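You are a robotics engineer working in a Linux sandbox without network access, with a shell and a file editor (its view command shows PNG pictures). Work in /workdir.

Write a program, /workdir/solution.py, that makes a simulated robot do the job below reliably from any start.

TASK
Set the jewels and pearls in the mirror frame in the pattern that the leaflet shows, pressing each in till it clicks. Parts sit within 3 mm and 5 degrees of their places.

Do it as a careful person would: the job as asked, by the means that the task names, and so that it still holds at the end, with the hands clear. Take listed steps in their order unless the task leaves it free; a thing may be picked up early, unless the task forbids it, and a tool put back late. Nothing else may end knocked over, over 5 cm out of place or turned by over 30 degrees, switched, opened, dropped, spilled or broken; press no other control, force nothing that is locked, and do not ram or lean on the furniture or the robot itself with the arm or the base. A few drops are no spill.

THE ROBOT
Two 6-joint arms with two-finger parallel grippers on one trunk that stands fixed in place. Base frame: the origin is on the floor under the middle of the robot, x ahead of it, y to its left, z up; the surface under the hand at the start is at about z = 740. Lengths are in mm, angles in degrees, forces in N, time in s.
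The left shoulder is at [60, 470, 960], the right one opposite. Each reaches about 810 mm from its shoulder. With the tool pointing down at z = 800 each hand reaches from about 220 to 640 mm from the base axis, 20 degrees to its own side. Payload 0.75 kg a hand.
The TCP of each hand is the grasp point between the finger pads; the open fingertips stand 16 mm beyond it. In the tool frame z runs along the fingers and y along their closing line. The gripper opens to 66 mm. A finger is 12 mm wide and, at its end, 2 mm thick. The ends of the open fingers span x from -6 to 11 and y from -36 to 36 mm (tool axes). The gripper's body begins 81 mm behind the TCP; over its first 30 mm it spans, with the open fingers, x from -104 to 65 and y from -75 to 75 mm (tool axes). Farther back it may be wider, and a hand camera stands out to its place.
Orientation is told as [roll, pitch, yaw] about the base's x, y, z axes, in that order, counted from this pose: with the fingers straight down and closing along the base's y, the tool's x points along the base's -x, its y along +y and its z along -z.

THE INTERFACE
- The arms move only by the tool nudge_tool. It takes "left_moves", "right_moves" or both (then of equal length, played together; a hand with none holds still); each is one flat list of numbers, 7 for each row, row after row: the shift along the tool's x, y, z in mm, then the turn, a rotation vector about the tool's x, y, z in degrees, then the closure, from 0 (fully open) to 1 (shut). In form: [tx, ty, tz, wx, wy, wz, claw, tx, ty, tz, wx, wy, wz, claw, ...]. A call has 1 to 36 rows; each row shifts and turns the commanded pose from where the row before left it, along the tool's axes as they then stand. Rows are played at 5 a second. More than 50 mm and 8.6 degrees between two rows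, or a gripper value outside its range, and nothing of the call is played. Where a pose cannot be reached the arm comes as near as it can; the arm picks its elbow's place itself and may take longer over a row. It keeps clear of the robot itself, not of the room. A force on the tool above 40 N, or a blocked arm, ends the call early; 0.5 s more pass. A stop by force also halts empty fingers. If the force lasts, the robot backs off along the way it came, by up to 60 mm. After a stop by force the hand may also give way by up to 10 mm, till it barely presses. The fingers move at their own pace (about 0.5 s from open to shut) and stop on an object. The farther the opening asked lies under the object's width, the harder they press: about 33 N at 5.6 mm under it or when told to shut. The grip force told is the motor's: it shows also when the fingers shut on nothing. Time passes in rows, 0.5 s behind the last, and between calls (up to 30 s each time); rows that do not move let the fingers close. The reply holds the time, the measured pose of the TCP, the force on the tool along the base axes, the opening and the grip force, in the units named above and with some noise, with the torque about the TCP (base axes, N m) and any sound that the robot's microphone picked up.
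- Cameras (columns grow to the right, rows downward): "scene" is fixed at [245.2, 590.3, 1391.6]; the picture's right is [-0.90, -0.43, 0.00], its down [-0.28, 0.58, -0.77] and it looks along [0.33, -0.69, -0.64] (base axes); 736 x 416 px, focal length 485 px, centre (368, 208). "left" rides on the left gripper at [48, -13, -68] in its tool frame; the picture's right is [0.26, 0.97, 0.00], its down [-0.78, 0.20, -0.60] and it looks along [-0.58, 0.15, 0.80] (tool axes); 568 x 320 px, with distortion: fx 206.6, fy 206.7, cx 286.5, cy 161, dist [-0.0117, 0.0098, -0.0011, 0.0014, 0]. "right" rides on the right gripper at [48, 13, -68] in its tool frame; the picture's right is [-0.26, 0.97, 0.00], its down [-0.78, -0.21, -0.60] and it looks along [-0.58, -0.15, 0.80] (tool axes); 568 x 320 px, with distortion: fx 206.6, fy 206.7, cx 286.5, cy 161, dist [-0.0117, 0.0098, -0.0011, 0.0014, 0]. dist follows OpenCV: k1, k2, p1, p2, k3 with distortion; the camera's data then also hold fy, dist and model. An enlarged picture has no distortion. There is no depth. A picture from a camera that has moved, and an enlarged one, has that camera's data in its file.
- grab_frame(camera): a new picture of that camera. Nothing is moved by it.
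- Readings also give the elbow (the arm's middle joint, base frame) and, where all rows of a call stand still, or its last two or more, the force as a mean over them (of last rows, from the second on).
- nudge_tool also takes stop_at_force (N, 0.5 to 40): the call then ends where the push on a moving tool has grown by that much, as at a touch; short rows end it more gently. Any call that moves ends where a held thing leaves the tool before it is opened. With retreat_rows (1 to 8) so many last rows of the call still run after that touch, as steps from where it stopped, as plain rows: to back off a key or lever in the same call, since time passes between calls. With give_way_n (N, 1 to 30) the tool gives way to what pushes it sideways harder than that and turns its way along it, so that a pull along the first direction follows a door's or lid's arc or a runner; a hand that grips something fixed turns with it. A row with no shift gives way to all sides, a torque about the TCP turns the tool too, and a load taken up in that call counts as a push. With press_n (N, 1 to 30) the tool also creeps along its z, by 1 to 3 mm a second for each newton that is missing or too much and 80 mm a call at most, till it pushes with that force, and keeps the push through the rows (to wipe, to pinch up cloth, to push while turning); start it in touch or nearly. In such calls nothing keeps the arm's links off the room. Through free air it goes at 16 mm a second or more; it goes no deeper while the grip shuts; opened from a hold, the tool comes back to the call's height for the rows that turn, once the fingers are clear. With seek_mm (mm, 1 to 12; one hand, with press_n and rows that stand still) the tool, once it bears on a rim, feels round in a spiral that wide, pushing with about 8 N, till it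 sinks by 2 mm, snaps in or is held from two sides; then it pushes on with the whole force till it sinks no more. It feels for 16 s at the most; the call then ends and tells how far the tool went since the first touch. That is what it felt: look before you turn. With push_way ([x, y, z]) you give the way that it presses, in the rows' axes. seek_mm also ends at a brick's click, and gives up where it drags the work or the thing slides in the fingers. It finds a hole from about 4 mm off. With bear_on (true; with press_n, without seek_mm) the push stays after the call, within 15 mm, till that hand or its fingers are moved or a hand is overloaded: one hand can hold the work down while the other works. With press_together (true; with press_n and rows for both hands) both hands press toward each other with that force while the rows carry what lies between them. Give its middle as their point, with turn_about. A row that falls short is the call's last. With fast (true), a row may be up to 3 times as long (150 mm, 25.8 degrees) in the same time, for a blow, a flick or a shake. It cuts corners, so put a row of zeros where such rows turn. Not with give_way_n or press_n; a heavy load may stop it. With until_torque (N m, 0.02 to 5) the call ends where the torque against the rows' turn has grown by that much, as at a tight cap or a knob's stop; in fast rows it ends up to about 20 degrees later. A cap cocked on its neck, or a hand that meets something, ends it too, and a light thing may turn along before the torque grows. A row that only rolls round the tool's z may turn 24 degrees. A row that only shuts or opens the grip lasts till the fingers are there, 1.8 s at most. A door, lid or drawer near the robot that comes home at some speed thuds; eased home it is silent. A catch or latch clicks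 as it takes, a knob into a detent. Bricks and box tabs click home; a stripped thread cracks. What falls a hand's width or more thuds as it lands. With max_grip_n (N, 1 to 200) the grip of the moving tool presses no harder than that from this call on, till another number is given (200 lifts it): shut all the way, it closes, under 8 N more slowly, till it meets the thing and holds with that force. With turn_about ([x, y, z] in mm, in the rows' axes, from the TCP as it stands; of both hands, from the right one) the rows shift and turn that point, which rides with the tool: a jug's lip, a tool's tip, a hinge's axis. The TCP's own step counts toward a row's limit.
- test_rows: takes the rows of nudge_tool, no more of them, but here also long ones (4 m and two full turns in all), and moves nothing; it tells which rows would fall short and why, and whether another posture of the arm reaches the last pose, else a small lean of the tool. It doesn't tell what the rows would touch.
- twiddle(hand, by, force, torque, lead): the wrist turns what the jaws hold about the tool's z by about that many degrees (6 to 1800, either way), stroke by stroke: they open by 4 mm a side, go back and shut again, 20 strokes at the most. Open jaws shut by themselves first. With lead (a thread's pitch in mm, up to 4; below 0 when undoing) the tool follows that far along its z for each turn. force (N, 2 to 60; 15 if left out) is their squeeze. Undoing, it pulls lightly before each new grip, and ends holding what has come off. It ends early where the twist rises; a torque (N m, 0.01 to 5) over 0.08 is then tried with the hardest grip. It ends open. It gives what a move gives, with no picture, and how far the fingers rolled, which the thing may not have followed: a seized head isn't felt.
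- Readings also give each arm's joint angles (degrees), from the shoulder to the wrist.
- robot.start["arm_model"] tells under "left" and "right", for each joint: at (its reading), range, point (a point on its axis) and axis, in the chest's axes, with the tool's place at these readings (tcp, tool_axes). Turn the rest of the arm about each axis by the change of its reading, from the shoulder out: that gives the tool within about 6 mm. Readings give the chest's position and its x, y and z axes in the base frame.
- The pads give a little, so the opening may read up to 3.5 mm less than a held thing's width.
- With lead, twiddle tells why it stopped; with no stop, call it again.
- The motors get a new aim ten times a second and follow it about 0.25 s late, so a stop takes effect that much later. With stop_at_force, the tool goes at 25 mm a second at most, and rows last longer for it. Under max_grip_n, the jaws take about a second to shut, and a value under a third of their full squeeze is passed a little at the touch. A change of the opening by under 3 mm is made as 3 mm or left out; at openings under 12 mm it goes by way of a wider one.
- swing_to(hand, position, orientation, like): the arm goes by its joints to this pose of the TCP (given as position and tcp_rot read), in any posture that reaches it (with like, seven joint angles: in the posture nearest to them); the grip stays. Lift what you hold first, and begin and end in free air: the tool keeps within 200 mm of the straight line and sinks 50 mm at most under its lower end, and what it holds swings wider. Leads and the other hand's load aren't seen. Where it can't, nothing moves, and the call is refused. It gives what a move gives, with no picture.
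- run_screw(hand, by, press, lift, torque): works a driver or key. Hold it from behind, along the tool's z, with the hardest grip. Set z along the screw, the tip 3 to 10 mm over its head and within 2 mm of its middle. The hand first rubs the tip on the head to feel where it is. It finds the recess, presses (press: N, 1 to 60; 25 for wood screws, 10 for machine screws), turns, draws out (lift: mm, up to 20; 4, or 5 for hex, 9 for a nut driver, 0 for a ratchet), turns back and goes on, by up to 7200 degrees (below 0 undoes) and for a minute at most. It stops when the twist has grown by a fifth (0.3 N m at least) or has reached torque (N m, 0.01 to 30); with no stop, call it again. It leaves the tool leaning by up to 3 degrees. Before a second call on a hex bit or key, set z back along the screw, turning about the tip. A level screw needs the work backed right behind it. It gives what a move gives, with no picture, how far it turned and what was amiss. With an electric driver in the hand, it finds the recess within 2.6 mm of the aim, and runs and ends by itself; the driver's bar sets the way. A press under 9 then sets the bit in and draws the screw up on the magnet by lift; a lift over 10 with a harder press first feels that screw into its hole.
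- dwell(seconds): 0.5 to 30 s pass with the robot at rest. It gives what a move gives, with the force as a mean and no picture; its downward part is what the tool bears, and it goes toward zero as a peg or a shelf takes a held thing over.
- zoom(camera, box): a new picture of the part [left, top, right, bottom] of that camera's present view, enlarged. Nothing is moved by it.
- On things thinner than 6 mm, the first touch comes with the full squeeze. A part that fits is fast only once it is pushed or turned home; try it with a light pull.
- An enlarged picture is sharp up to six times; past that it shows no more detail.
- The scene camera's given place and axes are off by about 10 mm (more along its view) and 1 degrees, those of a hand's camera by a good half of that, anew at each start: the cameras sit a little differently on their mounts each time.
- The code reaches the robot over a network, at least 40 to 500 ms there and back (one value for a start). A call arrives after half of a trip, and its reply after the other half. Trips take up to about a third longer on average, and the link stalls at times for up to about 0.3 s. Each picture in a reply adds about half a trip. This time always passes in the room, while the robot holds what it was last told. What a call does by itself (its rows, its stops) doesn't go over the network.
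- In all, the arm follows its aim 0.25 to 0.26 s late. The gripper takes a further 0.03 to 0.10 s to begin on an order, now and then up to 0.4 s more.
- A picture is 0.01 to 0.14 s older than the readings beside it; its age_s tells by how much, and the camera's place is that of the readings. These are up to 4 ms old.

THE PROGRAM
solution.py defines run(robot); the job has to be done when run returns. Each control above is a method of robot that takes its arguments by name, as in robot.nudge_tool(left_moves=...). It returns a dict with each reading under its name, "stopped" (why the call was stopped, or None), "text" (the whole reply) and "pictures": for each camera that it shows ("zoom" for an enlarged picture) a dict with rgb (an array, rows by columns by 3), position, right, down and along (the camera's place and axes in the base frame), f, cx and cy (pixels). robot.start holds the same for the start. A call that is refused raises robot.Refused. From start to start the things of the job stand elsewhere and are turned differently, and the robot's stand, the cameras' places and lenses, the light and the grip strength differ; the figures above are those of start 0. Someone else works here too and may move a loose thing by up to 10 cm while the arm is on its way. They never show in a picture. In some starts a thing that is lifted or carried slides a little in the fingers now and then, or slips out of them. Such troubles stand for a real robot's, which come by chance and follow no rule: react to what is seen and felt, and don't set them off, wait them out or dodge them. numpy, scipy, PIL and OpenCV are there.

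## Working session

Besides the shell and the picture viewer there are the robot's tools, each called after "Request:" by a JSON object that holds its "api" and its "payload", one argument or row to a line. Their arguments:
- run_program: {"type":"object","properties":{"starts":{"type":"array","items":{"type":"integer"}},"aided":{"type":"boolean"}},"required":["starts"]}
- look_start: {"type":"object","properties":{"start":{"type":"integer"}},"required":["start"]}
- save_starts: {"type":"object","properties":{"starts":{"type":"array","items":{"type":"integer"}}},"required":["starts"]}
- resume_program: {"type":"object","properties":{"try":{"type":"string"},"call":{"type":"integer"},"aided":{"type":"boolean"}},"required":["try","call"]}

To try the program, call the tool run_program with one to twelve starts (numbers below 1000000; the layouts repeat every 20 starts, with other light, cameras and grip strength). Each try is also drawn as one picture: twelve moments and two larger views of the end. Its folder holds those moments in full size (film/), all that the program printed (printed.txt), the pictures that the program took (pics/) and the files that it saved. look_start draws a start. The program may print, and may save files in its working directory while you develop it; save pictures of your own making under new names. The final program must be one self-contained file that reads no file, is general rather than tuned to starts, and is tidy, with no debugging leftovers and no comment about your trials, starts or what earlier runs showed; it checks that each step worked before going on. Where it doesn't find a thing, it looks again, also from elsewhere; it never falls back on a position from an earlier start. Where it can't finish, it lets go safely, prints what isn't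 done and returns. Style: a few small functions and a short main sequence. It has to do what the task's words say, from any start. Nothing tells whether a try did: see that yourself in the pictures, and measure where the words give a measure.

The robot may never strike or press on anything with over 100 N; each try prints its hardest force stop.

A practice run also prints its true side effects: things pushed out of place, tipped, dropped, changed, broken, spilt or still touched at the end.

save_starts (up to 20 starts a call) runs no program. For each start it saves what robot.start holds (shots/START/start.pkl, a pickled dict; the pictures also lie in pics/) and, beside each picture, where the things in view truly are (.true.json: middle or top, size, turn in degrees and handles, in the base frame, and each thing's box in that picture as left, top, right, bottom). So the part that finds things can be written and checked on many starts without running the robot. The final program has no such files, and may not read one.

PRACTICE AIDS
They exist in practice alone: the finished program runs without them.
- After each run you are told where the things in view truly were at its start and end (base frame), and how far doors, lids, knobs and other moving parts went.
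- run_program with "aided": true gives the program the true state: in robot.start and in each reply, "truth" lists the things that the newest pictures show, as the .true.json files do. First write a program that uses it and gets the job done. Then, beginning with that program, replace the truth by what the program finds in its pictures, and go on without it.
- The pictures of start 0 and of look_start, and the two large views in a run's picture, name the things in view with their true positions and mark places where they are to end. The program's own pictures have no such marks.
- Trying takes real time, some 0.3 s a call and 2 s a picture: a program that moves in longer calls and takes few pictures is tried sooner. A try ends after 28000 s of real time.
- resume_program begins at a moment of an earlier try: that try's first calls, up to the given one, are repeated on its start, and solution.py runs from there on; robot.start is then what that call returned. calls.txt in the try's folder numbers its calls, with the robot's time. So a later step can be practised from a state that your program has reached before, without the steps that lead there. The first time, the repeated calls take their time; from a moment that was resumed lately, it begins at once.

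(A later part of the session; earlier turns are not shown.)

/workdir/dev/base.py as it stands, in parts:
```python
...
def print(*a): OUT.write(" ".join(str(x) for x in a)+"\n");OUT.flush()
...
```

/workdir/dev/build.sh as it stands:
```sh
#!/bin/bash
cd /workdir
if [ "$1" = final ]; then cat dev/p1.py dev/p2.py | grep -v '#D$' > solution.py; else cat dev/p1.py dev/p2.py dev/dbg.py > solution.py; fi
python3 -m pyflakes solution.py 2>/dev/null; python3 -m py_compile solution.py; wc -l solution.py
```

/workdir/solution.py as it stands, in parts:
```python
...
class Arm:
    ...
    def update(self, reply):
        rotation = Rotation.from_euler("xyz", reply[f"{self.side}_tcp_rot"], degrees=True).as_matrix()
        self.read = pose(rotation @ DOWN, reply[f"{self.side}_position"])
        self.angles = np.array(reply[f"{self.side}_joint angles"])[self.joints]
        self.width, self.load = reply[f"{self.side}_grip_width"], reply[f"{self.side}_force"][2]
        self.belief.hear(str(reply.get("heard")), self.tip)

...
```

Request:
{"api": "run_program", "payload": {
  "starts": [181,182,183,184,185,186,187,188,189,190,191,192]
}}

```text
start 181: the program ran to its end; ended at 1005 s after 736 calls; force stops 0; side effects: none; picture: runs/025_start181/film.png
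truly, at the start (base frame, mm): square purple jewel middle [485.0, 215.0, 758.0], turned -90.0 degrees; dome pearl middle [615.0, -235.0, 759.0], turned -90.0 degrees; round pink jewel middle [485.0, 275.0, 758.0], turned -90.0 degrees; dome pearl middle [615.0, 275.0, 759.0], turned -90.0 degrees; square purple jewel middle [550.0, 155.0, 758.0], turned -90.0 degrees; round blue jewel middle [550.0, -175.0, 758.0], turned -90.0 degrees; round blue jewel middle [485.0, 155.0, 758.0], turned -90.0 degrees; dome pearl middle [550.0, 275.0, 759.0], turned -90.0 degrees; dome pearl middle [550.0, 215.0, 759.0], turned -90.0 degrees; round pink jewel middle [550.0, -295.0, 758.0], turned -90.0 degrees; round pink jewel middle [485.0, -295.0, 758.0], turned -90.0 degrees; square purple jewel middle [615.0, -295.0, 758.0], turned -90.0 degrees; round blue jewel middle [550.0, -235.0, 758.0], turned -90.0 degrees; dome pearl middle [615.0, 155.0, 759.0], turned -90.0 degrees; round blue jewel middle [485.0, -235.0, 758.0], turned -90.0 degrees; square purple jewel middle [615.0, 215.0, 758.0], turned -90.0 degrees
truly, at the end (base frame, mm): square purple jewel middle [494.0, 69.0, 769.0], turned -177.0 degrees; dome pearl middle [659.0, -44.0, 770.0], turned -76.0 degrees; round pink jewel middle [534.0, 70.0, 768.0], turned -119.0 degrees; dome pearl middle [655.0, 36.0, 770.0], turned -116.0 degrees; square purple jewel middle [501.0, -91.0, 769.0], turned -178.0 degrees; round blue jewel middle [621.0, -86.0, 769.0], turned -85.0 degrees; round blue jewel middle [614.0, 74.0, 769.0], turned -96.0 degrees; dome pearl middle [497.0, -11.0, 770.0], turned -129.0 degrees; dome pearl middle [574.0, 72.0, 770.0], turned -109.0 degrees; round pink jewel middle [657.0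, -4.0, 769.0], turned -118.0 degrees; round pink jewel middle [541.0, -89.0, 769.0], turned -69.0 degrees; square purple jewel middle [661.0, -84.0, 769.0], turned -88.0 degrees; round blue jewel middle [496.0, 29.0, 769.0], turned -95.0 degrees; dome pearl middle [581.0, -88.0, 770.0], turned -85.0 degrees; round blue jewel middle [499.0, -51.0, 769.0], turned -75.0 degrees; square purple jewel middle [654.0, 76.0, 769.0], turned -88.0 degrees
Every jewel has clicked in its place.

start 182: the program ran to its end; ended at 1089 s after 698 calls; force stops 0; side effects: none; picture: runs/025_start182/film.png
truly, at the start (base frame, mm): square purple jewel middle [485.0, 215.0, 758.0], turned -90.0 degrees; dome pearl middle [615.0, -235.0, 759.0], turned -90.0 degrees; round pink jewel middle [485.0, 275.0, 758.0], turned -90.0 degrees; dome pearl middle [615.0, 275.0, 759.0], turned -90.0 degrees; square purple jewel middle [550.0, 155.0, 758.0], turned -90.0 degrees; round blue jewel middle [550.0, -175.0, 758.0], turned -90.0 degrees; round blue jewel middle [485.0, 155.0, 758.0], turned -90.0 degrees; dome pearl middle [550.0, 275.0, 759.0], turned -90.0 degrees; dome pearl middle [550.0, 215.0, 759.0], turned -90.0 degrees; round pink jewel middle [550.0, -295.0, 758.0], turned -90.0 degrees; round pink jewel middle [485.0, -295.0, 758.0], turned -90.0 degrees; square purple jewel middle [615.0, -295.0, 758.0], turned -90.0 degrees; round blue jewel middle [550.0, -235.0, 758.0], turned -90.0 degrees; dome pearl middle [615.0, 155.0, 759.0], turned -90.0 degrees; round blue jewel middle [485.0, -235.0, 758.0], turned -90.0 degrees; square purple jewel middle [615.0, 215.0, 758.0], turned -90.0 degrees
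truly, at the end (base frame, mm): square purple jewel middle [463.0, 43.0, 769.0], turned -172.0 degrees; dome pearl middle [637.0, -57.0, 770.0], turned -55.0 degrees; round pink jewel middle [503.0, 48.0, 769.0], turned -110.0 degrees; dome pearl middle [627.0, 23.0, 770.0], turned -109.0 degrees; square purple jewel middle [622.0, 62.0, 769.0], turned -82.0 degrees; round blue jewel middle [468.0, 3.0, 769.0], turned -72.0 degrees; round blue jewel middle [582.0, 57.0, 769.0], turned -91.0 degrees; dome pearl middle [473.0, -37.0, 770.0], turned -121.0 degrees; dome pearl middle [543.0, 53.0, 770.0], turned -103.0 degrees; round pink jewel middle [632.0, -17.0, 769.0], turned -106.0 degrees; round pink jewel middle [522.0, -111.0, 769.0], turned -65.0 degrees; square purple jewel middle [641.0, -97.0, 769.0], turned -83.0 degrees; round blue jewel middle [478.0, -76.0, 769.0], turned -72.0 degrees; dome pearl middle [562.0, -106.0, 770.0], turned -94.0 degrees; round blue jewel middle [602.0, -101.0, 769.0], turned -77.0 degrees; square purple jewel middle [483.0, -116.0, 769.0], turned -172.0 degrees
Every jewel has clicked in its place.

start 183: the program ran to its end; ended at 1099 s after 686 calls; force stops 0; side effects: none; picture: runs/025_start183/film.png
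truly, at the start (base frame, mm): square purple jewel middle [485.0, 215.0, 758.0], turned -90.0 degrees; dome pearl middle [615.0, -235.0, 759.0], turned -90.0 degrees; round pink jewel middle [485.0, 275.0, 758.0], turned -90.0 degrees; dome pearl middle [615.0, 275.0, 759.0], turned -90.0 degrees; square purple jewel middle [550.0, 155.0, 758.0], turned -90.0 degrees; round blue jewel middle [550.0, -175.0, 758.0], turned -90.0 degrees; round blue jewel middle [485.0, 155.0, 758.0], turned -90.0 degrees; dome pearl middle [550.0, 275.0, 759.0], turned -90.0 degrees; dome pearl middle [550.0, 215.0, 759.0], turned -90.0 degrees; round pink jewel middle [550.0, -295.0, 758.0], turned -90.0 degrees; round pink jewel middle [485.0, -295.0, 758.0], turned -90.0 degrees; square purple jewel middle [615.0, -295.0, 758.0], turned -90.0 degrees; round blue jewel middle [550.0, -235.0, 758.0], turned -90.0 degrees; dome pearl middle [615.0, 155.0, 759.0], turned -90.0 degrees; round blue jewel middle [485.0, -235.0, 758.0], turned -90.0 degrees; square purple jewel middle [615.0, 215.0, 758.0], turned -90.0 degrees
truly, at the end (base frame, mm): square purple jewel middle [469.0, 43.0, 769.0], turned -171.0 degrees; dome pearl middle [645.0, -53.0, 770.0], turned -67.0 degrees; round pink jewel middle [509.0, 49.0, 769.0], turned -110.0 degrees; dome pearl middle [633.0, 26.0, 770.0], turned -110.0 degrees; square purple jewel middle [628.0, 65.0, 769.0], turned -171.0 degrees; round blue jewel middle [610.0, -99.0, 769.0], turned -80.0 degrees; round blue jewel middle [588.0, 60.0, 769.0], turned -91.0 degrees; dome pearl middle [480.0, -36.0, 770.0], turned -123.0 degrees; dome pearl middle [549.0, 54.0, 770.0], turned -104.0 degrees; round pink jewel middle [639.0,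 -14.0, 769.0], turned -111.0 degrees; round pink jewel middle [531.0, -110.0, 769.0], turned -65.0 degrees; square purple jewel middle [650.0, -93.0, 769.0], turned -82.0 degrees; round blue jewel middle [475.0, 4.0, 769.0], turned -67.0 degrees; dome pearl middle [571.0, -104.0, 770.0], turned -81.0 degrees; round blue jewel middle [486.0, -76.0, 769.0], turned -77.0 degrees; square purple jewel middle [492.0, -115.0, 769.0], turned -172.0 degrees
Every jewel has clicked in its place.

start 184: the program ran to its end; ended at 1046 s after 793 calls; force stops 1, the hardest at 40 N; side effects: none; picture: runs/025_start184/film.png
truly, at the start (base frame, mm): square purple jewel middle [485.0, 215.0, 758.0], turned -90.0 degrees; dome pearl middle [615.0, -235.0, 759.0], turned -90.0 degrees; round pink jewel middle [485.0, 275.0, 758.0], turned -90.0 degrees; dome pearl middle [615.0, 275.0, 759.0], turned -90.0 degrees; square purple jewel middle [550.0, 155.0, 758.0], turned -90.0 degrees; round blue jewel middle [550.0, -175.0, 758.0], turned -90.0 degrees; round blue jewel middle [485.0, 155.0, 758.0], turned -90.0 degrees; dome pearl middle [550.0, 275.0, 759.0], turned -90.0 degrees; dome pearl middle [550.0, 215.0, 759.0], turned -90.0 degrees; round pink jewel middle [550.0, -295.0, 758.0], turned -90.0 degrees; round pink jewel middle [485.0, -295.0, 758.0], turned -90.0 degrees; square purple jewel middle [615.0, -295.0, 758.0], turned -90.0 degrees; round blue jewel middle [550.0, -235.0, 758.0], turned -90.0 degrees; dome pearl middle [615.0, 155.0, 759.0], turned -90.0 degrees; round blue jewel middle [485.0, -235.0, 758.0], turned -90.0 degrees; square purple jewel middle [615.0, 215.0, 758.0], turned -90.0 degrees
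truly, at the end (base frame, mm): square purple jewel middle [461.0, 47.0, 769.0], turned -174.0 degrees; dome pearl middle [631.0, -58.0, 770.0], turned -69.0 degrees; round pink jewel middle [501.0, 51.0, 769.0], turned -124.0 degrees; dome pearl middle [624.0, 22.0, 770.0], turned -125.0 degrees; square purple jewel middle [621.0, 61.0, 769.0], turned -85.0 degrees; round blue jewel middle [465.0, 8.0, 769.0], turned -72.0 degrees; round blue jewel middle [581.0, 58.0, 769.0], turned -89.0 degrees; dome pearl middle [541.0, 54.0, 770.0], turned -109.0 degrees; dome pearl middle [468.0, -32.0, 770.0], turned -114.0 degrees; round pink jewel middle [628.0, -18.0, 769.0], turned -100.0 degrees; round pink jewel middle [515.0, -109.0, 769.0], turned -64.0 degrees; square purple jewel middle [635.0, -98.0, 769.0], turned -84.0 degrees; round blue jewel middle [595.0, -101.0, 769.0], turned -74.0 degrees; dome pearl middle [555.0, -105.0, 770.0], turned -79.0 degrees; round blue jewel middle [472.0, -72.0, 769.0], turned -61.0 degrees; square purple jewel middle [475.0, -112.0, 769.0], turned -177.0 degrees
Every jewel has clicked in its place.

start 185: the program ran to its end; ended at 950 s after 697 calls; force stops 0; side effects: none; picture: runs/025_start185/film.png
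truly, at the start (base frame, mm): square purple jewel middle [485.0, 215.0, 758.0], turned -90.0 degrees; dome pearl middle [615.0, -235.0, 759.0], turned -90.0 degrees; round pink jewel middle [485.0, 275.0, 758.0], turned -90.0 degrees; dome pearl middle [615.0, 275.0, 759.0], turned -90.0 degrees; square purple jewel middle [550.0, 155.0, 758.0], turned -90.0 degrees; round blue jewel middle [550.0, -175.0, 758.0], turned -90.0 degrees; round blue jewel middle [485.0, 155.0, 758.0], turned -90.0 degrees; dome pearl middle [550.0, 275.0, 759.0], turned -90.0 degrees; dome pearl middle [550.0, 215.0, 759.0], turned -90.0 degrees; round pink jewel middle [550.0, -295.0, 758.0], turned -90.0 degrees; round pink jewel middle [485.0, -295.0, 758.0], turned -90.0 degrees; square purple jewel middle [615.0, -295.0, 758.0], turned -90.0 degrees; round blue jewel middle [550.0, -235.0, 758.0], turned -90.0 degrees; dome pearl middle [615.0, 155.0, 759.0], turned -90.0 degrees; round blue jewel middle [485.0, -235.0, 758.0], turned -90.0 degrees; square purple jewel middle [615.0, 215.0, 758.0], turned -90.0 degrees
truly, at the end (base frame, mm): square purple jewel middle [625.0, 59.0, 769.0], turned -85.0 degrees; dome pearl middle [637.0, -61.0, 770.0], turned -72.0 degrees; round pink jewel middle [506.0, 47.0, 769.0], turned -110.0 degrees; dome pearl middle [629.0, 19.0, 770.0], turned -113.0 degrees; square purple jewel middle [466.0, 44.0, 769.0], turned -174.0 degrees; round blue jewel middle [601.0, -104.0, 769.0], turned -80.0 degrees; round blue jewel middle [586.0, 55.0, 769.0], turned -92.0 degrees; dome pearl middle [474.0, -36.0, 770.0], turned -124.0 degrees; dome pearl middle [546.0, 51.0, 770.0], turned -104.0 degrees; round pink jewel middle [633.0,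 -21.0, 769.0], turned -111.0 degrees; round pink jewel middle [521.0, -112.0, 769.0], turned -66.0 degrees; square purple jewel middle [641.0, -100.0, 769.0], turned -84.0 degrees; round blue jewel middle [478.0, -76.0, 769.0], turned -72.0 degrees; dome pearl middle [561.0, -108.0, 770.0], turned -102.0 degrees; round blue jewel middle [470.0, 4.0, 769.0], turned -70.0 degrees; square purple jewel middle [481.0, -116.0, 769.0], turned -176.0 degrees
Every jewel has clicked in its place.

start 186: the program ran to its end; ended at 863 s after 695 calls; force stops 0; side effects: none; picture: runs/025_start186/film.png
truly, at the start (base frame, mm): square purple jewel middle [485.0, 215.0, 758.0], turned -90.0 degrees; dome pearl middle [615.0, -235.0, 759.0], turned -90.0 degrees; round pink jewel middle [485.0, 275.0, 758.0], turned -90.0 degrees; dome pearl middle [615.0, 275.0, 759.0], turned -90.0 degrees; square purple jewel middle [550.0, 155.0, 758.0], turned -90.0 degrees; round blue jewel middle [550.0, -175.0, 758.0], turned -90.0 degrees; round blue jewel middle [485.0, 155.0, 758.0], turned -90.0 degrees; dome pearl middle [550.0, 275.0, 759.0], turned -90.0 degrees; dome pearl middle [550.0, 215.0, 759.0], turned -90.0 degrees; round pink jewel middle [550.0, -295.0, 758.0], turned -90.0 degrees; round pink jewel middle [485.0, -295.0, 758.0], turned -90.0 degrees; square purple jewel middle [615.0, -295.0, 758.0], turned -90.0 degrees; round blue jewel middle [550.0, -235.0, 758.0], turned -90.0 degrees; dome pearl middle [615.0, 155.0, 759.0], turned -90.0 degrees; round blue jewel middle [485.0, -235.0, 758.0], turned -90.0 degrees; square purple jewel middle [615.0, 215.0, 758.0], turned -90.0 degrees
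truly, at the end (base frame, mm): square purple jewel middle [462.0, 55.0, 769.0], turned -176.0 degrees; dome pearl middle [629.0, -56.0, 770.0], turned -71.0 degrees; round pink jewel middle [502.0, 57.0, 769.0], turned -111.0 degrees; dome pearl middle [624.0, 24.0, 770.0], turned -110.0 degrees; square purple jewel middle [622.0, 64.0, 769.0], turned -86.0 degrees; round blue jewel middle [591.0, -98.0, 769.0], turned -81.0 degrees; round blue jewel middle [582.0, 61.0, 769.0], turned -92.0 degrees; dome pearl middle [467.0, -25.0, 770.0], turned -122.0 degrees; dome pearl middle [542.0, 59.0, 770.0], turned -115.0 degrees; round pink jewel middle [626.0, -16.0, 769.0], turned -112.0 degrees; round pink jewel middle [511.0, -103.0, 769.0], turned -66.0 degrees; square purple jewel middle [631.0, -96.0, 769.0], turned -87.0 degrees; round blue jewel middle [469.0, -65.0, 769.0], turned -70.0 degrees; dome pearl middle [551.0, -101.0, 770.0], turned -82.0 degrees; round blue jewel middle [464.0, 15.0, 769.0], turned -68.0 degrees; square purple jewel middle [471.0, -105.0, 769.0], turned -175.0 degrees
Every jewel has clicked in its place.

start 187: the program ran to its end; ended at 1122 s after 698 calls; force stops 1, the hardest at 40 N; side effects: none; picture: runs/025_start187/film.png
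truly, at the start (base frame, mm): square purple jewel middle [485.0, 215.0, 758.0], turned -90.0 degrees; dome pearl middle [615.0, -235.0, 759.0], turned -90.0 degrees; round pink jewel middle [485.0, 275.0, 758.0], turned -90.0 degrees; dome pearl middle [615.0, 275.0, 759.0], turned -90.0 degrees; square purple jewel middle [550.0, 155.0, 758.0], turned -90.0 degrees; round blue jewel middle [550.0, -175.0, 758.0], turned -90.0 degrees; round blue jewel middle [485.0, 155.0, 758.0], turned -90.0 degrees; dome pearl middle [550.0, 275.0, 759.0], turned -90.0 degrees; dome pearl middle [550.0, 215.0, 759.0], turned -90.0 degrees; round pink jewel middle [550.0, -295.0, 758.0], turned -90.0 degrees; round pink jewel middle [485.0, -295.0, 758.0], turned -90.0 degrees; square purple jewel middle [615.0, -295.0, 758.0], turned -90.0 degrees; round blue jewel middle [550.0, -235.0, 758.0], turned -90.0 degrees; dome pearl middle [615.0, 155.0, 759.0], turned -90.0 degrees; round blue jewel middle [485.0, -235.0, 758.0], turned -90.0 degrees; square purple jewel middle [615.0, 215.0, 758.0], turned -90.0 degrees
truly, at the end (base frame, mm): square purple jewel middle [461.0, 49.0, 769.0], turned -177.0 degrees; dome pearl middle [628.0, -62.0, 770.0], turned -71.0 degrees; round pink jewel middle [501.0, 51.0, 769.0], turned -111.0 degrees; dome pearl middle [623.0, 18.0, 770.0], turned -111.0 degrees; square purple jewel middle [621.0, 58.0, 769.0], turned -86.0 degrees; round blue jewel middle [464.0, 9.0, 769.0], turned -72.0 degrees; round blue jewel middle [581.0, 55.0, 769.0], turned -92.0 degrees; dome pearl middle [466.0, -31.0, 770.0], turned -124.0 degrees; dome pearl middle [541.0, 53.0, 770.0], turned -105.0 degrees; round pink jewel middle [626.0, -22.0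, 769.0], turned -113.0 degrees; round pink jewel middle [510.0, -109.0, 769.0], turned -59.0 degrees; square purple jewel middle [630.0, -102.0, 769.0], turned -87.0 degrees; round blue jewel middle [590.0, -104.0, 769.0], turned -75.0 degrees; dome pearl middle [550.0, -107.0, 770.0], turned -96.0 degrees; round blue jewel middle [468.0, -71.0, 769.0], turned -75.0 degrees; square purple jewel middle [470.0, -111.0, 769.0], turned -176.0 degrees
Every jewel has clicked in its place.

start 188: the program ran to its end; ended at 983 s after 659 calls; force stops 0; side effects: none; picture: runs/025_start188/film.png
truly, at the start (base frame, mm): square purple jewel middle [485.0, 215.0, 758.0], turned -90.0 degrees; dome pearl middle [615.0, -235.0, 759.0], turned -90.0 degrees; round pink jewel middle [485.0, 275.0, 758.0], turned -90.0 degrees; dome pearl middle [615.0, 275.0, 759.0], turned -90.0 degrees; square purple jewel middle [550.0, 155.0, 758.0], turned -90.0 degrees; round blue jewel middle [550.0, -175.0, 758.0], turned -90.0 degrees; round blue jewel middle [485.0, 155.0, 758.0], turned -90.0 degrees; dome pearl middle [550.0, 275.0, 759.0], turned -90.0 degrees; dome pearl middle [550.0, 215.0, 759.0], turned -90.0 degrees; round pink jewel middle [550.0, -295.0, 758.0], turned -90.0 degrees; round pink jewel middle [485.0, -295.0, 758.0], turned -90.0 degrees; square purple jewel middle [615.0, -295.0, 758.0], turned -90.0 degrees; round blue jewel middle [550.0, -235.0, 758.0], turned -90.0 degrees; dome pearl middle [615.0, 155.0, 759.0], turned -90.0 degrees; round blue jewel middle [485.0, -235.0, 758.0], turned -90.0 degrees; square purple jewel middle [615.0, 215.0, 758.0], turned -90.0 degrees
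truly, at the end (base frame, mm): square purple jewel middle [477.0, 62.0, 769.0], turned -176.0 degrees; dome pearl middle [644.0, -47.0, 770.0], turned -70.0 degrees; round pink jewel middle [517.0, 65.0, 769.0], turned -111.0 degrees; dome pearl middle [639.0, 33.0, 770.0], turned -111.0 degrees; square purple jewel middle [637.0, 72.0, 769.0], turned -87.0 degrees; round blue jewel middle [607.0, -90.0, 769.0], turned -81.0 degrees; round blue jewel middle [597.0, 70.0, 769.0], turned -93.0 degrees; dome pearl middle [482.0, -17.0, 770.0], turned -124.0 degrees; dome pearl middle [557.0, 67.0, 770.0], turned -106.0 degrees; round pink jewel middle [642.0, -7.0, 769.0], turned -97.0 degrees; round pink jewel middle [527.0, -95.0, 769.0], turned -67.0 degrees; square purple jewel middle [647.0, -87.0, 769.0], turned -87.0 degrees; round blue jewel middle [480.0, 23.0, 769.0], turned -66.0 degrees; dome pearl middle [567.0, -92.0, 770.0], turned -82.0 degrees; round blue jewel middle [485.0, -57.0, 769.0], turned -75.0 degrees; square purple jewel middle [487.0, -97.0, 769.0], turned -177.0 degrees
Every jewel has clicked in its place.

start 189: the program ran to its end; ended at 1050 s after 688 calls; force stops 0; side effects: none; picture: runs/025_start189/film.png
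truly, at the start (base frame, mm): square purple jewel middle [485.0, 215.0, 758.0], turned -90.0 degrees; dome pearl middle [615.0, -235.0, 759.0], turned -90.0 degrees; round pink jewel middle [485.0, 275.0, 758.0], turned -90.0 degrees; dome pearl middle [615.0, 275.0, 759.0], turned -90.0 degrees; square purple jewel middle [550.0, 155.0, 758.0], turned -90.0 degrees; round blue jewel middle [550.0, -175.0, 758.0], turned -90.0 degrees; round blue jewel middle [485.0, 155.0, 758.0], turned -90.0 degrees; dome pearl middle [550.0, 275.0, 759.0], turned -90.0 degrees; dome pearl middle [550.0, 215.0, 759.0], turned -90.0 degrees; round pink jewel middle [550.0, -295.0, 758.0], turned -90.0 degrees; round pink jewel middle [485.0, -295.0, 758.0], turned -90.0 degrees; square purple jewel middle [615.0, -295.0, 758.0], turned -90.0 degrees; round blue jewel middle [550.0, -235.0, 758.0], turned -90.0 degrees; dome pearl middle [615.0, 155.0, 759.0], turned -90.0 degrees; round blue jewel middle [485.0, -235.0, 758.0], turned -90.0 degrees; square purple jewel middle [615.0, 215.0, 758.0], turned -90.0 degrees
truly, at the end (base frame, mm): square purple jewel middle [460.0, 48.0, 769.0], turned -172.0 degrees; dome pearl middle [634.0, -50.0, 770.0], turned -86.0 degrees; round pink jewel middle [500.0, 53.0, 769.0], turned -110.0 degrees; dome pearl middle [624.0, 29.0, 770.0], turned -110.0 degrees; square purple jewel middle [619.0, 69.0, 769.0], turned -82.0 degrees; round blue jewel middle [600.0, -95.0, 769.0], turned -79.0 degrees; round blue jewel middle [579.0, 64.0, 769.0], turned -90.0 degrees; dome pearl middle [470.0, -31.0, 770.0], turned -121.0 degrees; dome pearl middle [539.0, 58.0, 770.0], turned -69.0 degrees; round pink jewel middle [629.0, -11.0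, 769.0], turned -110.0 degrees; round pink jewel middle [520.0, -105.0, 769.0], turned -65.0 degrees; square purple jewel middle [639.0, -90.0, 769.0], turned -83.0 degrees; round blue jewel middle [475.0, -71.0, 769.0], turned -71.0 degrees; dome pearl middle [560.0, -100.0, 770.0], turned -80.0 degrees; round blue jewel middle [465.0, 8.0, 769.0], turned -69.0 degrees; square purple jewel middle [481.0, -111.0, 769.0], turned -175.0 degrees
Every jewel has clicked in its place.

start 190: the program ran to its end; ended at 853 s after 664 calls; force stops 0; side effects: none; picture: runs/025_start190/film.png
truly, at the start (base frame, mm): square purple jewel middle [485.0, 215.0, 758.0], turned -90.0 degrees; dome pearl middle [615.0, -235.0, 759.0], turned -90.0 degrees; round pink jewel middle [485.0, 275.0, 758.0], turned -90.0 degrees; dome pearl middle [615.0, 275.0, 759.0], turned -90.0 degrees; square purple jewel middle [550.0, 155.0, 758.0], turned -90.0 degrees; round blue jewel middle [550.0, -175.0, 758.0], turned -90.0 degrees; round blue jewel middle [485.0, 155.0, 758.0], turned -90.0 degrees; dome pearl middle [550.0, 275.0, 759.0], turned -90.0 degrees; dome pearl middle [550.0, 215.0, 759.0], turned -90.0 degrees; round pink jewel middle [550.0, -295.0, 758.0], turned -90.0 degrees; round pink jewel middle [485.0, -295.0, 758.0], turned -90.0 degrees; square purple jewel middle [615.0, -295.0, 758.0], turned -90.0 degrees; round blue jewel middle [550.0, -235.0, 758.0], turned -90.0 degrees; dome pearl middle [615.0, 155.0, 759.0], turned -90.0 degrees; round blue jewel middle [485.0, -235.0, 758.0], turned -90.0 degrees; square purple jewel middle [615.0, 215.0, 758.0], turned -90.0 degrees
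truly, at the end (base frame, mm): square purple jewel middle [455.0, 49.0, 769.0], turned -176.0 degrees; dome pearl middle [623.0, -59.0, 770.0], turned -63.0 degrees; round pink jewel middle [495.0, 52.0, 769.0], turned -110.0 degrees; dome pearl middle [617.0, 21.0, 770.0], turned -110.0 degrees; square purple jewel middle [614.0, 61.0, 769.0], turned -85.0 degrees; round blue jewel middle [586.0, -102.0, 769.0], turned -80.0 degrees; round blue jewel middle [574.0, 58.0, 769.0], turned -92.0 degrees; dome pearl middle [461.0, -31.0, 770.0], turned -121.0 degrees; dome pearl middle [535.0, 55.0, 770.0], turned -104.0 degrees; round pink jewel middle [620.0, -19.0, 769.0], turned -96.0 degrees; round pink jewel middle [506.0, -108.0, 769.0], turned -67.0 degrees; square purple jewel middle [626.0, -99.0, 769.0], turned -86.0 degrees; round blue jewel middle [463.0, -71.0, 769.0], turned -71.0 degrees; dome pearl middle [546.0, -105.0, 770.0], turned -80.0 degrees; round blue jewel middle [458.0, 9.0, 769.0], turned -69.0 degrees; square purple jewel middle [466.0, -110.0, 769.0], turned -178.0 degrees
Every jewel has clicked in its place.

start 191: the program ran to its end; ended at 1209 s after 741 calls; force stops 0; side effects: none; picture: runs/025_start191/film.png
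truly, at the start (base frame, mm): square purple jewel middle [485.0, 215.0, 758.0], turned -90.0 degrees; dome pearl middle [615.0, -235.0, 759.0], turned -90.0 degrees; round pink jewel middle [485.0, 275.0, 758.0], turned -90.0 degrees; dome pearl middle [615.0, 275.0, 759.0], turned -90.0 degrees; square purple jewel middle [550.0, 155.0, 758.0], turned -90.0 degrees; round blue jewel middle [550.0, -175.0, 758.0], turned -90.0 degrees; round blue jewel middle [485.0, 155.0, 758.0], turned -90.0 degrees; dome pearl middle [550.0, 275.0, 759.0], turned -90.0 degrees; dome pearl middle [550.0, 215.0, 759.0], turned -90.0 degrees; round pink jewel middle [550.0, -295.0, 758.0], turned -90.0 degrees; round pink jewel middle [485.0, -295.0, 758.0], turned -90.0 degrees; square purple jewel middle [615.0, -295.0, 758.0], turned -90.0 degrees; round blue jewel middle [550.0, -235.0, 758.0], turned -90.0 degrees; dome pearl middle [615.0, 155.0, 759.0], turned -90.0 degrees; round blue jewel middle [485.0, -235.0, 758.0], turned -90.0 degrees; square purple jewel middle [615.0, 215.0, 758.0], turned -90.0 degrees
truly, at the end (base frame, mm): square purple jewel middle [467.0, 46.0, 769.0], turned -175.0 degrees; dome pearl middle [637.0, -59.0, 770.0], turned -72.0 degrees; round pink jewel middle [507.0, 50.0, 769.0], turned -116.0 degrees; dome pearl middle [630.0, 20.0, 770.0], turned -113.0 degrees; square purple jewel middle [626.0, 60.0, 769.0], turned -85.0 degrees; round blue jewel middle [601.0, -103.0, 769.0], turned -80.0 degrees; round blue jewel middle [587.0, 57.0, 769.0], turned -83.0 degrees; dome pearl middle [474.0, -34.0, 770.0], turned -124.0 degrees; dome pearl middle [547.0, 53.0, 770.0], turned -104.0 degrees; round pink jewel middle [633.0,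 -20.0, 769.0], turned -95.0 degrees; round pink jewel middle [521.0, -110.0, 769.0], turned -65.0 degrees; square purple jewel middle [640.0, -99.0, 769.0], turned -86.0 degrees; round blue jewel middle [478.0, -73.0, 769.0], turned -71.0 degrees; dome pearl middle [561.0, -106.0, 770.0], turned -80.0 degrees; round blue jewel middle [471.0, 6.0, 769.0], turned -69.0 degrees; square purple jewel middle [481.0, -113.0, 769.0], turned -175.0 degrees
Every jewel has clicked in its place.

start 192: the program ran to its end; ended at 882 s after 697 calls; force stops 0; side effects: none; picture: runs/025_start192/film.png
truly, at the start (base frame, mm): square purple jewel middle [485.0, 215.0, 758.0], turned -90.0 degrees; dome pearl middle [615.0, -235.0, 759.0], turned -90.0 degrees; round pink jewel middle [485.0, 275.0, 758.0], turned -90.0 degrees; dome pearl middle [615.0, 275.0, 759.0], turned -90.0 degrees; square purple jewel middle [550.0, 155.0, 758.0], turned -90.0 degrees; round blue jewel middle [550.0, -175.0, 758.0], turned -90.0 degrees; round blue jewel middle [485.0, 155.0, 758.0], turned -90.0 degrees; dome pearl middle [550.0, 275.0, 759.0], turned -90.0 degrees; dome pearl middle [550.0, 215.0, 759.0], turned -90.0 degrees; round pink jewel middle [550.0, -295.0, 758.0], turned -90.0 degrees; round pink jewel middle [485.0, -295.0, 758.0], turned -90.0 degrees; square purple jewel middle [615.0, -295.0, 758.0], turned -90.0 degrees; round blue jewel middle [550.0, -235.0, 758.0], turned -90.0 degrees; dome pearl middle [615.0, 155.0, 759.0], turned -90.0 degrees; round blue jewel middle [485.0, -235.0, 758.0], turned -90.0 degrees; square purple jewel middle [615.0, 215.0, 758.0], turned -90.0 degrees
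truly, at the end (base frame, mm): square purple jewel middle [460.0, 51.0, 769.0], turned -178.0 degrees; dome pearl middle [622.0, -66.0, 770.0], turned -56.0 degrees; round pink jewel middle [500.0, 51.0, 769.0], turned -110.0 degrees; dome pearl middle [621.0, 14.0, 770.0], turned -111.0 degrees; square purple jewel middle [620.0, 54.0, 769.0], turned -88.0 degrees; round blue jewel middle [461.0, 11.0, 769.0], turned -71.0 degrees; round blue jewel middle [580.0, 53.0, 769.0], turned -92.0 degrees; dome pearl middle [462.0, -29.0, 770.0], turned -123.0 degrees; dome pearl middle [540.0, 52.0, 770.0], turned -104.0 degrees; round pink jewel middle [622.0, -26.0, 769.0], turned -112.0 degrees; round pink jewel middle [503.0, -109.0, 769.0], turned -66.0 degrees; square purple jewel middle [623.0, -106.0, 769.0], turned -89.0 degrees; round blue jewel middle [583.0, -107.0, 769.0], turned -75.0 degrees; dome pearl middle [543.0, -108.0, 770.0], turned -82.0 degrees; round blue jewel middle [462.0, -69.0, 769.0], turned -74.0 degrees; square purple jewel middle [463.0, -109.0, 769.0], turned -177.0 degrees
Every jewel has clicked in its place.
```

```bash
cd /workdir; ls runs/025_start181 | head; ls runs/025_start181/film; cat runs/025_start184/calls.txt | grep -n -i -E "stop|force" | head; head -5 runs/025_start184/calls.txt
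```

```text
calls.txt
film
film.png
pics
printed.txt
solution.py
00_0s.png
01_28s.png
02_74s.png
03_114s.png
04_162s.png
05_253s.png
06_348s.png
07_533s.png
08_624s.png
09_732s.png
10_905s.png
11_1005s.png
1 2.4 s nudge_tool
2 2.6 s zoom
3 6.4 s nudge_tool
4 6.5 s zoom
5 8.4 s nudge_tool
```

View /workdir/runs/025_start184/film.png

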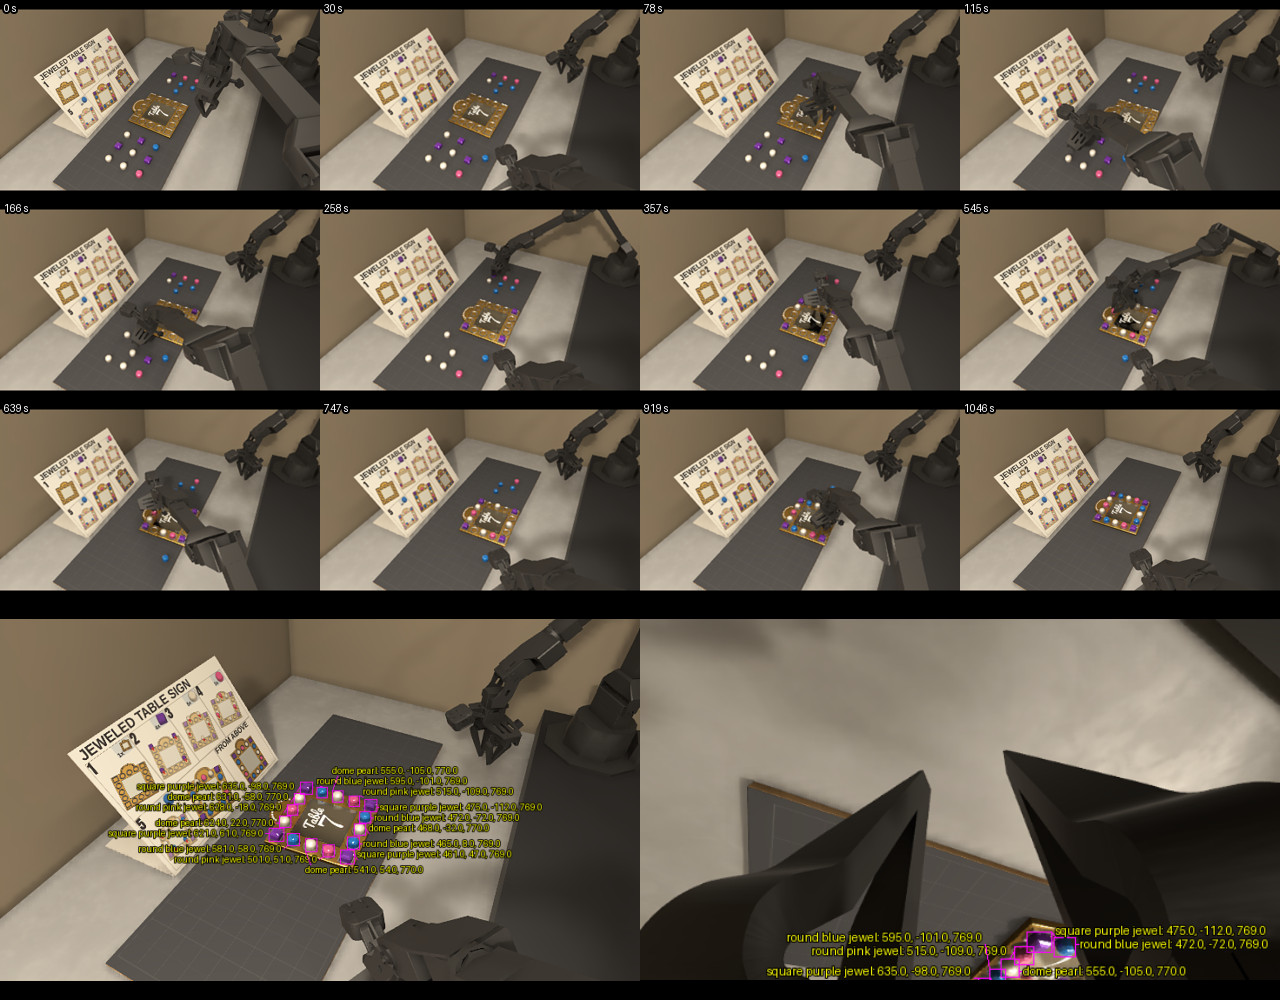

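```bash
cd /workdir; cat > dev/chk.py <<'E'
import sys, numpy as np
K="P W K W P B B W W K K P B W B P".split()
PAT={(2,2):'P',(2,1):'W',(2,0):'K',(2,-1):'W',(2,-2):'P',(-2,2):'P',(-2,1):'B',(-2,0):'W',(-2,-1):'B',(-2,-2):'P'}
for s in (2,-2): PAT.update({(1,s):'B',(0,s):'W',(-1,s):'K'})
for line in sys.stdin:
    if not line.strip(): continue
    n,rest=line.split(':'); v=[[float(x) for x in t.split()] for t in rest.split(';')]
    p=np.array([x[:2] for x in v]); c=p.mean(0)
    best=None
    for yaw in np.arange(-20,20,0.05):
        a=np.radians(yaw); q=(p-c)@np.array([[np.cos(a),-np.sin(a)],[np.sin(a),np.cos(a)]])
        e=np.linalg.norm(q-40*np.round(q/40),axis=1)
        if best is None or (e**2).sum()<best[0]: best=((e**2).sum(),yaw,e,np.round(q/40).astype(int))
    _,yaw,e,g=best
    ok=all(PAT.get(tuple(s))==k for s,k in zip(g,K)) and len({tuple(s) for s in g})==16
    dy=[abs((x[2]-yaw+45)%90-45) for x,k in zip(v,K) if k=='P']
    print(n,'pattern',ok,'max off %.1f mm'%e.max(),'squares %.1f deg'%max(dy),'frame moved %.0f mm, %.1f deg'%(np.linalg.norm(c-[555,-10]),yaw))
E
python3 dev/chk.py <<'E'
181:494 69 -177;659 -44;534 70;655 36;501 -91 -178;621 -86;614 74;497 -11;574 72;657 -4;541 -89;661 -84 -88;496 29;581 -88;499 -51;654 76 -88
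182:463 43 -172;637 -57;503 48;627 23;622 62 -82;468 3;582 57;473 -37;543 53;632 -17;522 -111;641 -97 -83;478 -76;562 -106;602 -101;483 -116 -172
183:469 43 -171;645 -53;509 49;633 26;628 65 -171;610 -99;588 60;480 -36;549 54;639 -14;531 -110;650 -93 -82;475 4;571 -104;486 -76;492 -115 -172
184:461 47 -174;631 -58;501 51;624 22;621 61 -85;465 8;581 58;541 54;468 -32;628 -18;515 -109;635 -98 -84;595 -101;555 -105;472 -72;475 -112 -177
185:625 59 -85;637 -61;506 47;629 19;466 44 -174;601 -104;586 55;474 -36;546 51;633 -21;521 -112;641 -100 -84;478 -76;561 -108;470 4;481 -116 -176
186:462 55 -176;629 -56;502 57;624 24;622 64 -86;591 -98;582 61;467 -25;542 59;626 -16;511 -103;631 -96 -87;469 -65;551 -101;464 15;471 -105 -175
187:461 49 -177;628 -62;501 51;623 18;621 58 -86;464 9;581 55;466 -31;541 53;626 -22;510 -109;630 -102 -87;590 -104;550 -107;468 -71;470 -111 -176
188:477 62 -176;644 -47;517 65;639 33;637 72 -87;607 -90;597 70;482 -17;557 67;642 -7;527 -95;647 -87 -87;480 23;567 -92;485 -57;487 -97 -177
189:460 48 -172;634 -50;500 53;624 29;619 69 -82;600 -95;579 64;470 -31;539 58;629 -11;520 -105;639 -90 -83;475 -71;560 -100;465 8;481 -111 -175
190:455 49 -176;623 -59;495 52;617 21;614 61 -85;586 -102;574 58;461 -31;535 55;620 -19;506 -108;626 -99 -86;463 -71;546 -105;458 9;466 -110 -178
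191:467 46 -175;637 -59;507 50;630 20;626 60 -85;601 -103;587 57;474 -34;547 53;633 -20;521 -110;640 -99 -86;478 -73;561 -106;471 6;481 -113 -175
192:460 51 -178;622 -66;500 51;621 14;620 54 -88;461 11;580 53;462 -29;540 52;622 -26;503 -109;623 -106 -89;583 -107;543 -108;462 -69;463 -109 -177
E
cp solution.py dev/solution_final_025.py; ls runs/025_start184/pics | wc -l; cat runs/025_start184/printed.txt; grep -v -E "nudge_tool$|zoom$" runs/025_start184/calls.txt | head; grep -v -E "nudge_tool$|zoom$" runs/025_start187/calls.txt | head
```

```text
181 pattern True max off 0.6 mm squares 0.5 deg frame moved 23 mm, 2.5 deg
182 pattern True max off 0.7 mm squares 1.0 deg frame moved 17 mm, 7.0 deg
183 pattern True max off 0.7 mm squares 1.0 deg frame moved 16 mm, 8.0 deg
184 pattern True max off 0.6 mm squares 2.1 deg frame moved 17 mm, 5.1 deg
185 pattern True max off 0.5 mm squares 1.5 deg frame moved 19 mm, 5.5 deg
186 pattern True max off 0.5 mm squares 1.7 deg frame moved 14 mm, 3.3 deg
187 pattern True max off 0.5 mm squares 0.8 deg frame moved 19 mm, 3.2 deg
188 pattern True max off 0.6 mm squares 0.6 deg frame moved 7 mm, 3.6 deg
189 pattern True max off 0.6 mm squares 2.5 deg frame moved 12 mm, 7.5 deg
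190 pattern True max off 0.6 mm squares 2.2 deg frame moved 21 mm, 4.2 deg
191 pattern True max off 0.7 mm squares 1.1 deg frame moved 17 mm, 5.1 deg
192 pattern True max off 0.6 mm squares 1.9 deg frame moved 22 mm, 1.1 deg
360
Every jewel has clicked in its place.
11 16.9 s grab_frame
13 17.6 s grab_frame
11 20.4 s grab_frame
13 22.0 s grab_frame
```

```bash
cd /workdir; dev/build.sh
```

```text
1422 solution.py
```

Request:
{"api": "run_program", "payload": {
  "starts": [184,187],
  "aided": true
}}

```text
start 184: the program ran to its end; ended at 988 s after 759 calls; force stops 0; side effects: none; picture: runs/026_start184/film.png
truly, at the start (base frame, mm): square purple jewel middle [485.0, 215.0, 758.0], turned -90.0 degrees; dome pearl middle [615.0, -235.0, 759.0], turned -90.0 degrees; round pink jewel middle [485.0, 275.0, 758.0], turned -90.0 degrees; dome pearl middle [615.0, 275.0, 759.0], turned -90.0 degrees; square purple jewel middle [550.0, 155.0, 758.0], turned -90.0 degrees; round blue jewel middle [550.0, -175.0, 758.0], turned -90.0 degrees; round blue jewel middle [485.0, 155.0, 758.0], turned -90.0 degrees; dome pearl middle [550.0, 275.0, 759.0], turned -90.0 degrees; dome pearl middle [550.0, 215.0, 759.0], turned -90.0 degrees; round pink jewel middle [550.0, -295.0, 758.0], turned -90.0 degrees; round pink jewel middle [485.0, -295.0, 758.0], turned -90.0 degrees; square purple jewel middle [615.0, -295.0, 758.0], turned -90.0 degrees; round blue jewel middle [550.0, -235.0, 758.0], turned -90.0 degrees; dome pearl middle [615.0, 155.0, 759.0], turned -90.0 degrees; round blue jewel middle [485.0, -235.0, 758.0], turned -90.0 degrees; square purple jewel middle [615.0, 215.0, 758.0], turned -90.0 degrees
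truly, at the end (base frame, mm): square purple jewel middle [477.0, 62.0, 769.0], turned -178.0 degrees; dome pearl middle [642.0, -51.0, 770.0], turned -54.0 degrees; round pink jewel middle [517.0, 64.0, 769.0], turned -110.0 degrees; dome pearl middle [639.0, 29.0, 770.0], turned -110.0 degrees; square purple jewel middle [483.0, -97.0, 769.0], turned -180.0 degrees; round blue jewel middle [479.0, 23.0, 769.0], turned -71.0 degrees; round blue jewel middle [597.0, 67.0, 769.0], turned -91.0 degrees; dome pearl middle [480.0, -17.0, 770.0], turned -121.0 degrees; dome pearl middle [557.0, 66.0, 770.0], turned -104.0 degrees; round pink jewel middle [640.0, -11.0, 769.0], turned -114.0 degrees; round pink jewel middle [523.0, -96.0, 769.0], turned -66.0 degrees; square purple jewel middle [643.0, -91.0, 769.0], turned -88.0 degrees; round blue jewel middle [603.0, -93.0, 769.0], turned -73.0 degrees; dome pearl middle [563.0, -94.0, 770.0], turned -93.0 degrees; round blue jewel middle [482.0, -57.0, 769.0], turned -74.0 degrees; square purple jewel middle [637.0, 69.0, 769.0], turned -88.0 degrees
Every jewel has clicked in its place.

start 187: the program ran to its end; ended at 1168 s after 742 calls; force stops 0; side effects: none; picture: runs/026_start187/film.png
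truly, at the start (base frame, mm): square purple jewel middle [485.0, 215.0, 758.0], turned -90.0 degrees; dome pearl middle [615.0, -235.0, 759.0], turned -90.0 degrees; round pink jewel middle [485.0, 275.0, 758.0], turned -90.0 degrees; dome pearl middle [615.0, 275.0, 759.0], turned -90.0 degrees; square purple jewel middle [550.0, 155.0, 758.0], turned -90.0 degrees; round blue jewel middle [550.0, -175.0, 758.0], turned -90.0 degrees; round blue jewel middle [485.0, 155.0, 758.0], turned -90.0 degrees; dome pearl middle [550.0, 275.0, 759.0], turned -90.0 degrees; dome pearl middle [550.0, 215.0, 759.0], turned -90.0 degrees; round pink jewel middle [550.0, -295.0, 758.0], turned -90.0 degrees; round pink jewel middle [485.0, -295.0, 758.0], turned -90.0 degrees; square purple jewel middle [615.0, -295.0, 758.0], turned -90.0 degrees; round blue jewel middle [550.0, -235.0, 758.0], turned -90.0 degrees; dome pearl middle [615.0, 155.0, 759.0], turned -90.0 degrees; round blue jewel middle [485.0, -235.0, 758.0], turned -90.0 degrees; square purple jewel middle [615.0, 215.0, 758.0], turned -90.0 degrees
truly, at the end (base frame, mm): square purple jewel middle [477.0, 65.0, 769.0], turned -176.0 degrees; dome pearl middle [645.0, -44.0, 770.0], turned -72.0 degrees; round pink jewel middle [517.0, 68.0, 769.0], turned -114.0 degrees; dome pearl middle [639.0, 36.0, 770.0], turned -113.0 degrees; square purple jewel middle [636.0, 76.0, 769.0], turned -86.0 degrees; round blue jewel middle [607.0, -86.0, 769.0], turned -82.0 degrees; round blue jewel middle [597.0, 73.0, 769.0], turned -91.0 degrees; dome pearl middle [557.0, 71.0, 770.0], turned -113.0 degrees; dome pearl middle [482.0, -15.0, 770.0], turned -119.0 degrees; round pink jewel middle [642.0, -4.0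, 769.0], turned -100.0 degrees; round pink jewel middle [528.0, -92.0, 769.0], turned -67.0 degrees; square purple jewel middle [647.0, -84.0, 769.0], turned -86.0 degrees; round blue jewel middle [480.0, 25.0, 769.0], turned -65.0 degrees; dome pearl middle [567.0, -89.0, 770.0], turned -84.0 degrees; round blue jewel middle [485.0, -55.0, 769.0], turned -74.0 degrees; square purple jewel middle [488.0, -95.0, 769.0], turned -177.0 degrees
Every jewel has clicked in its place.
```

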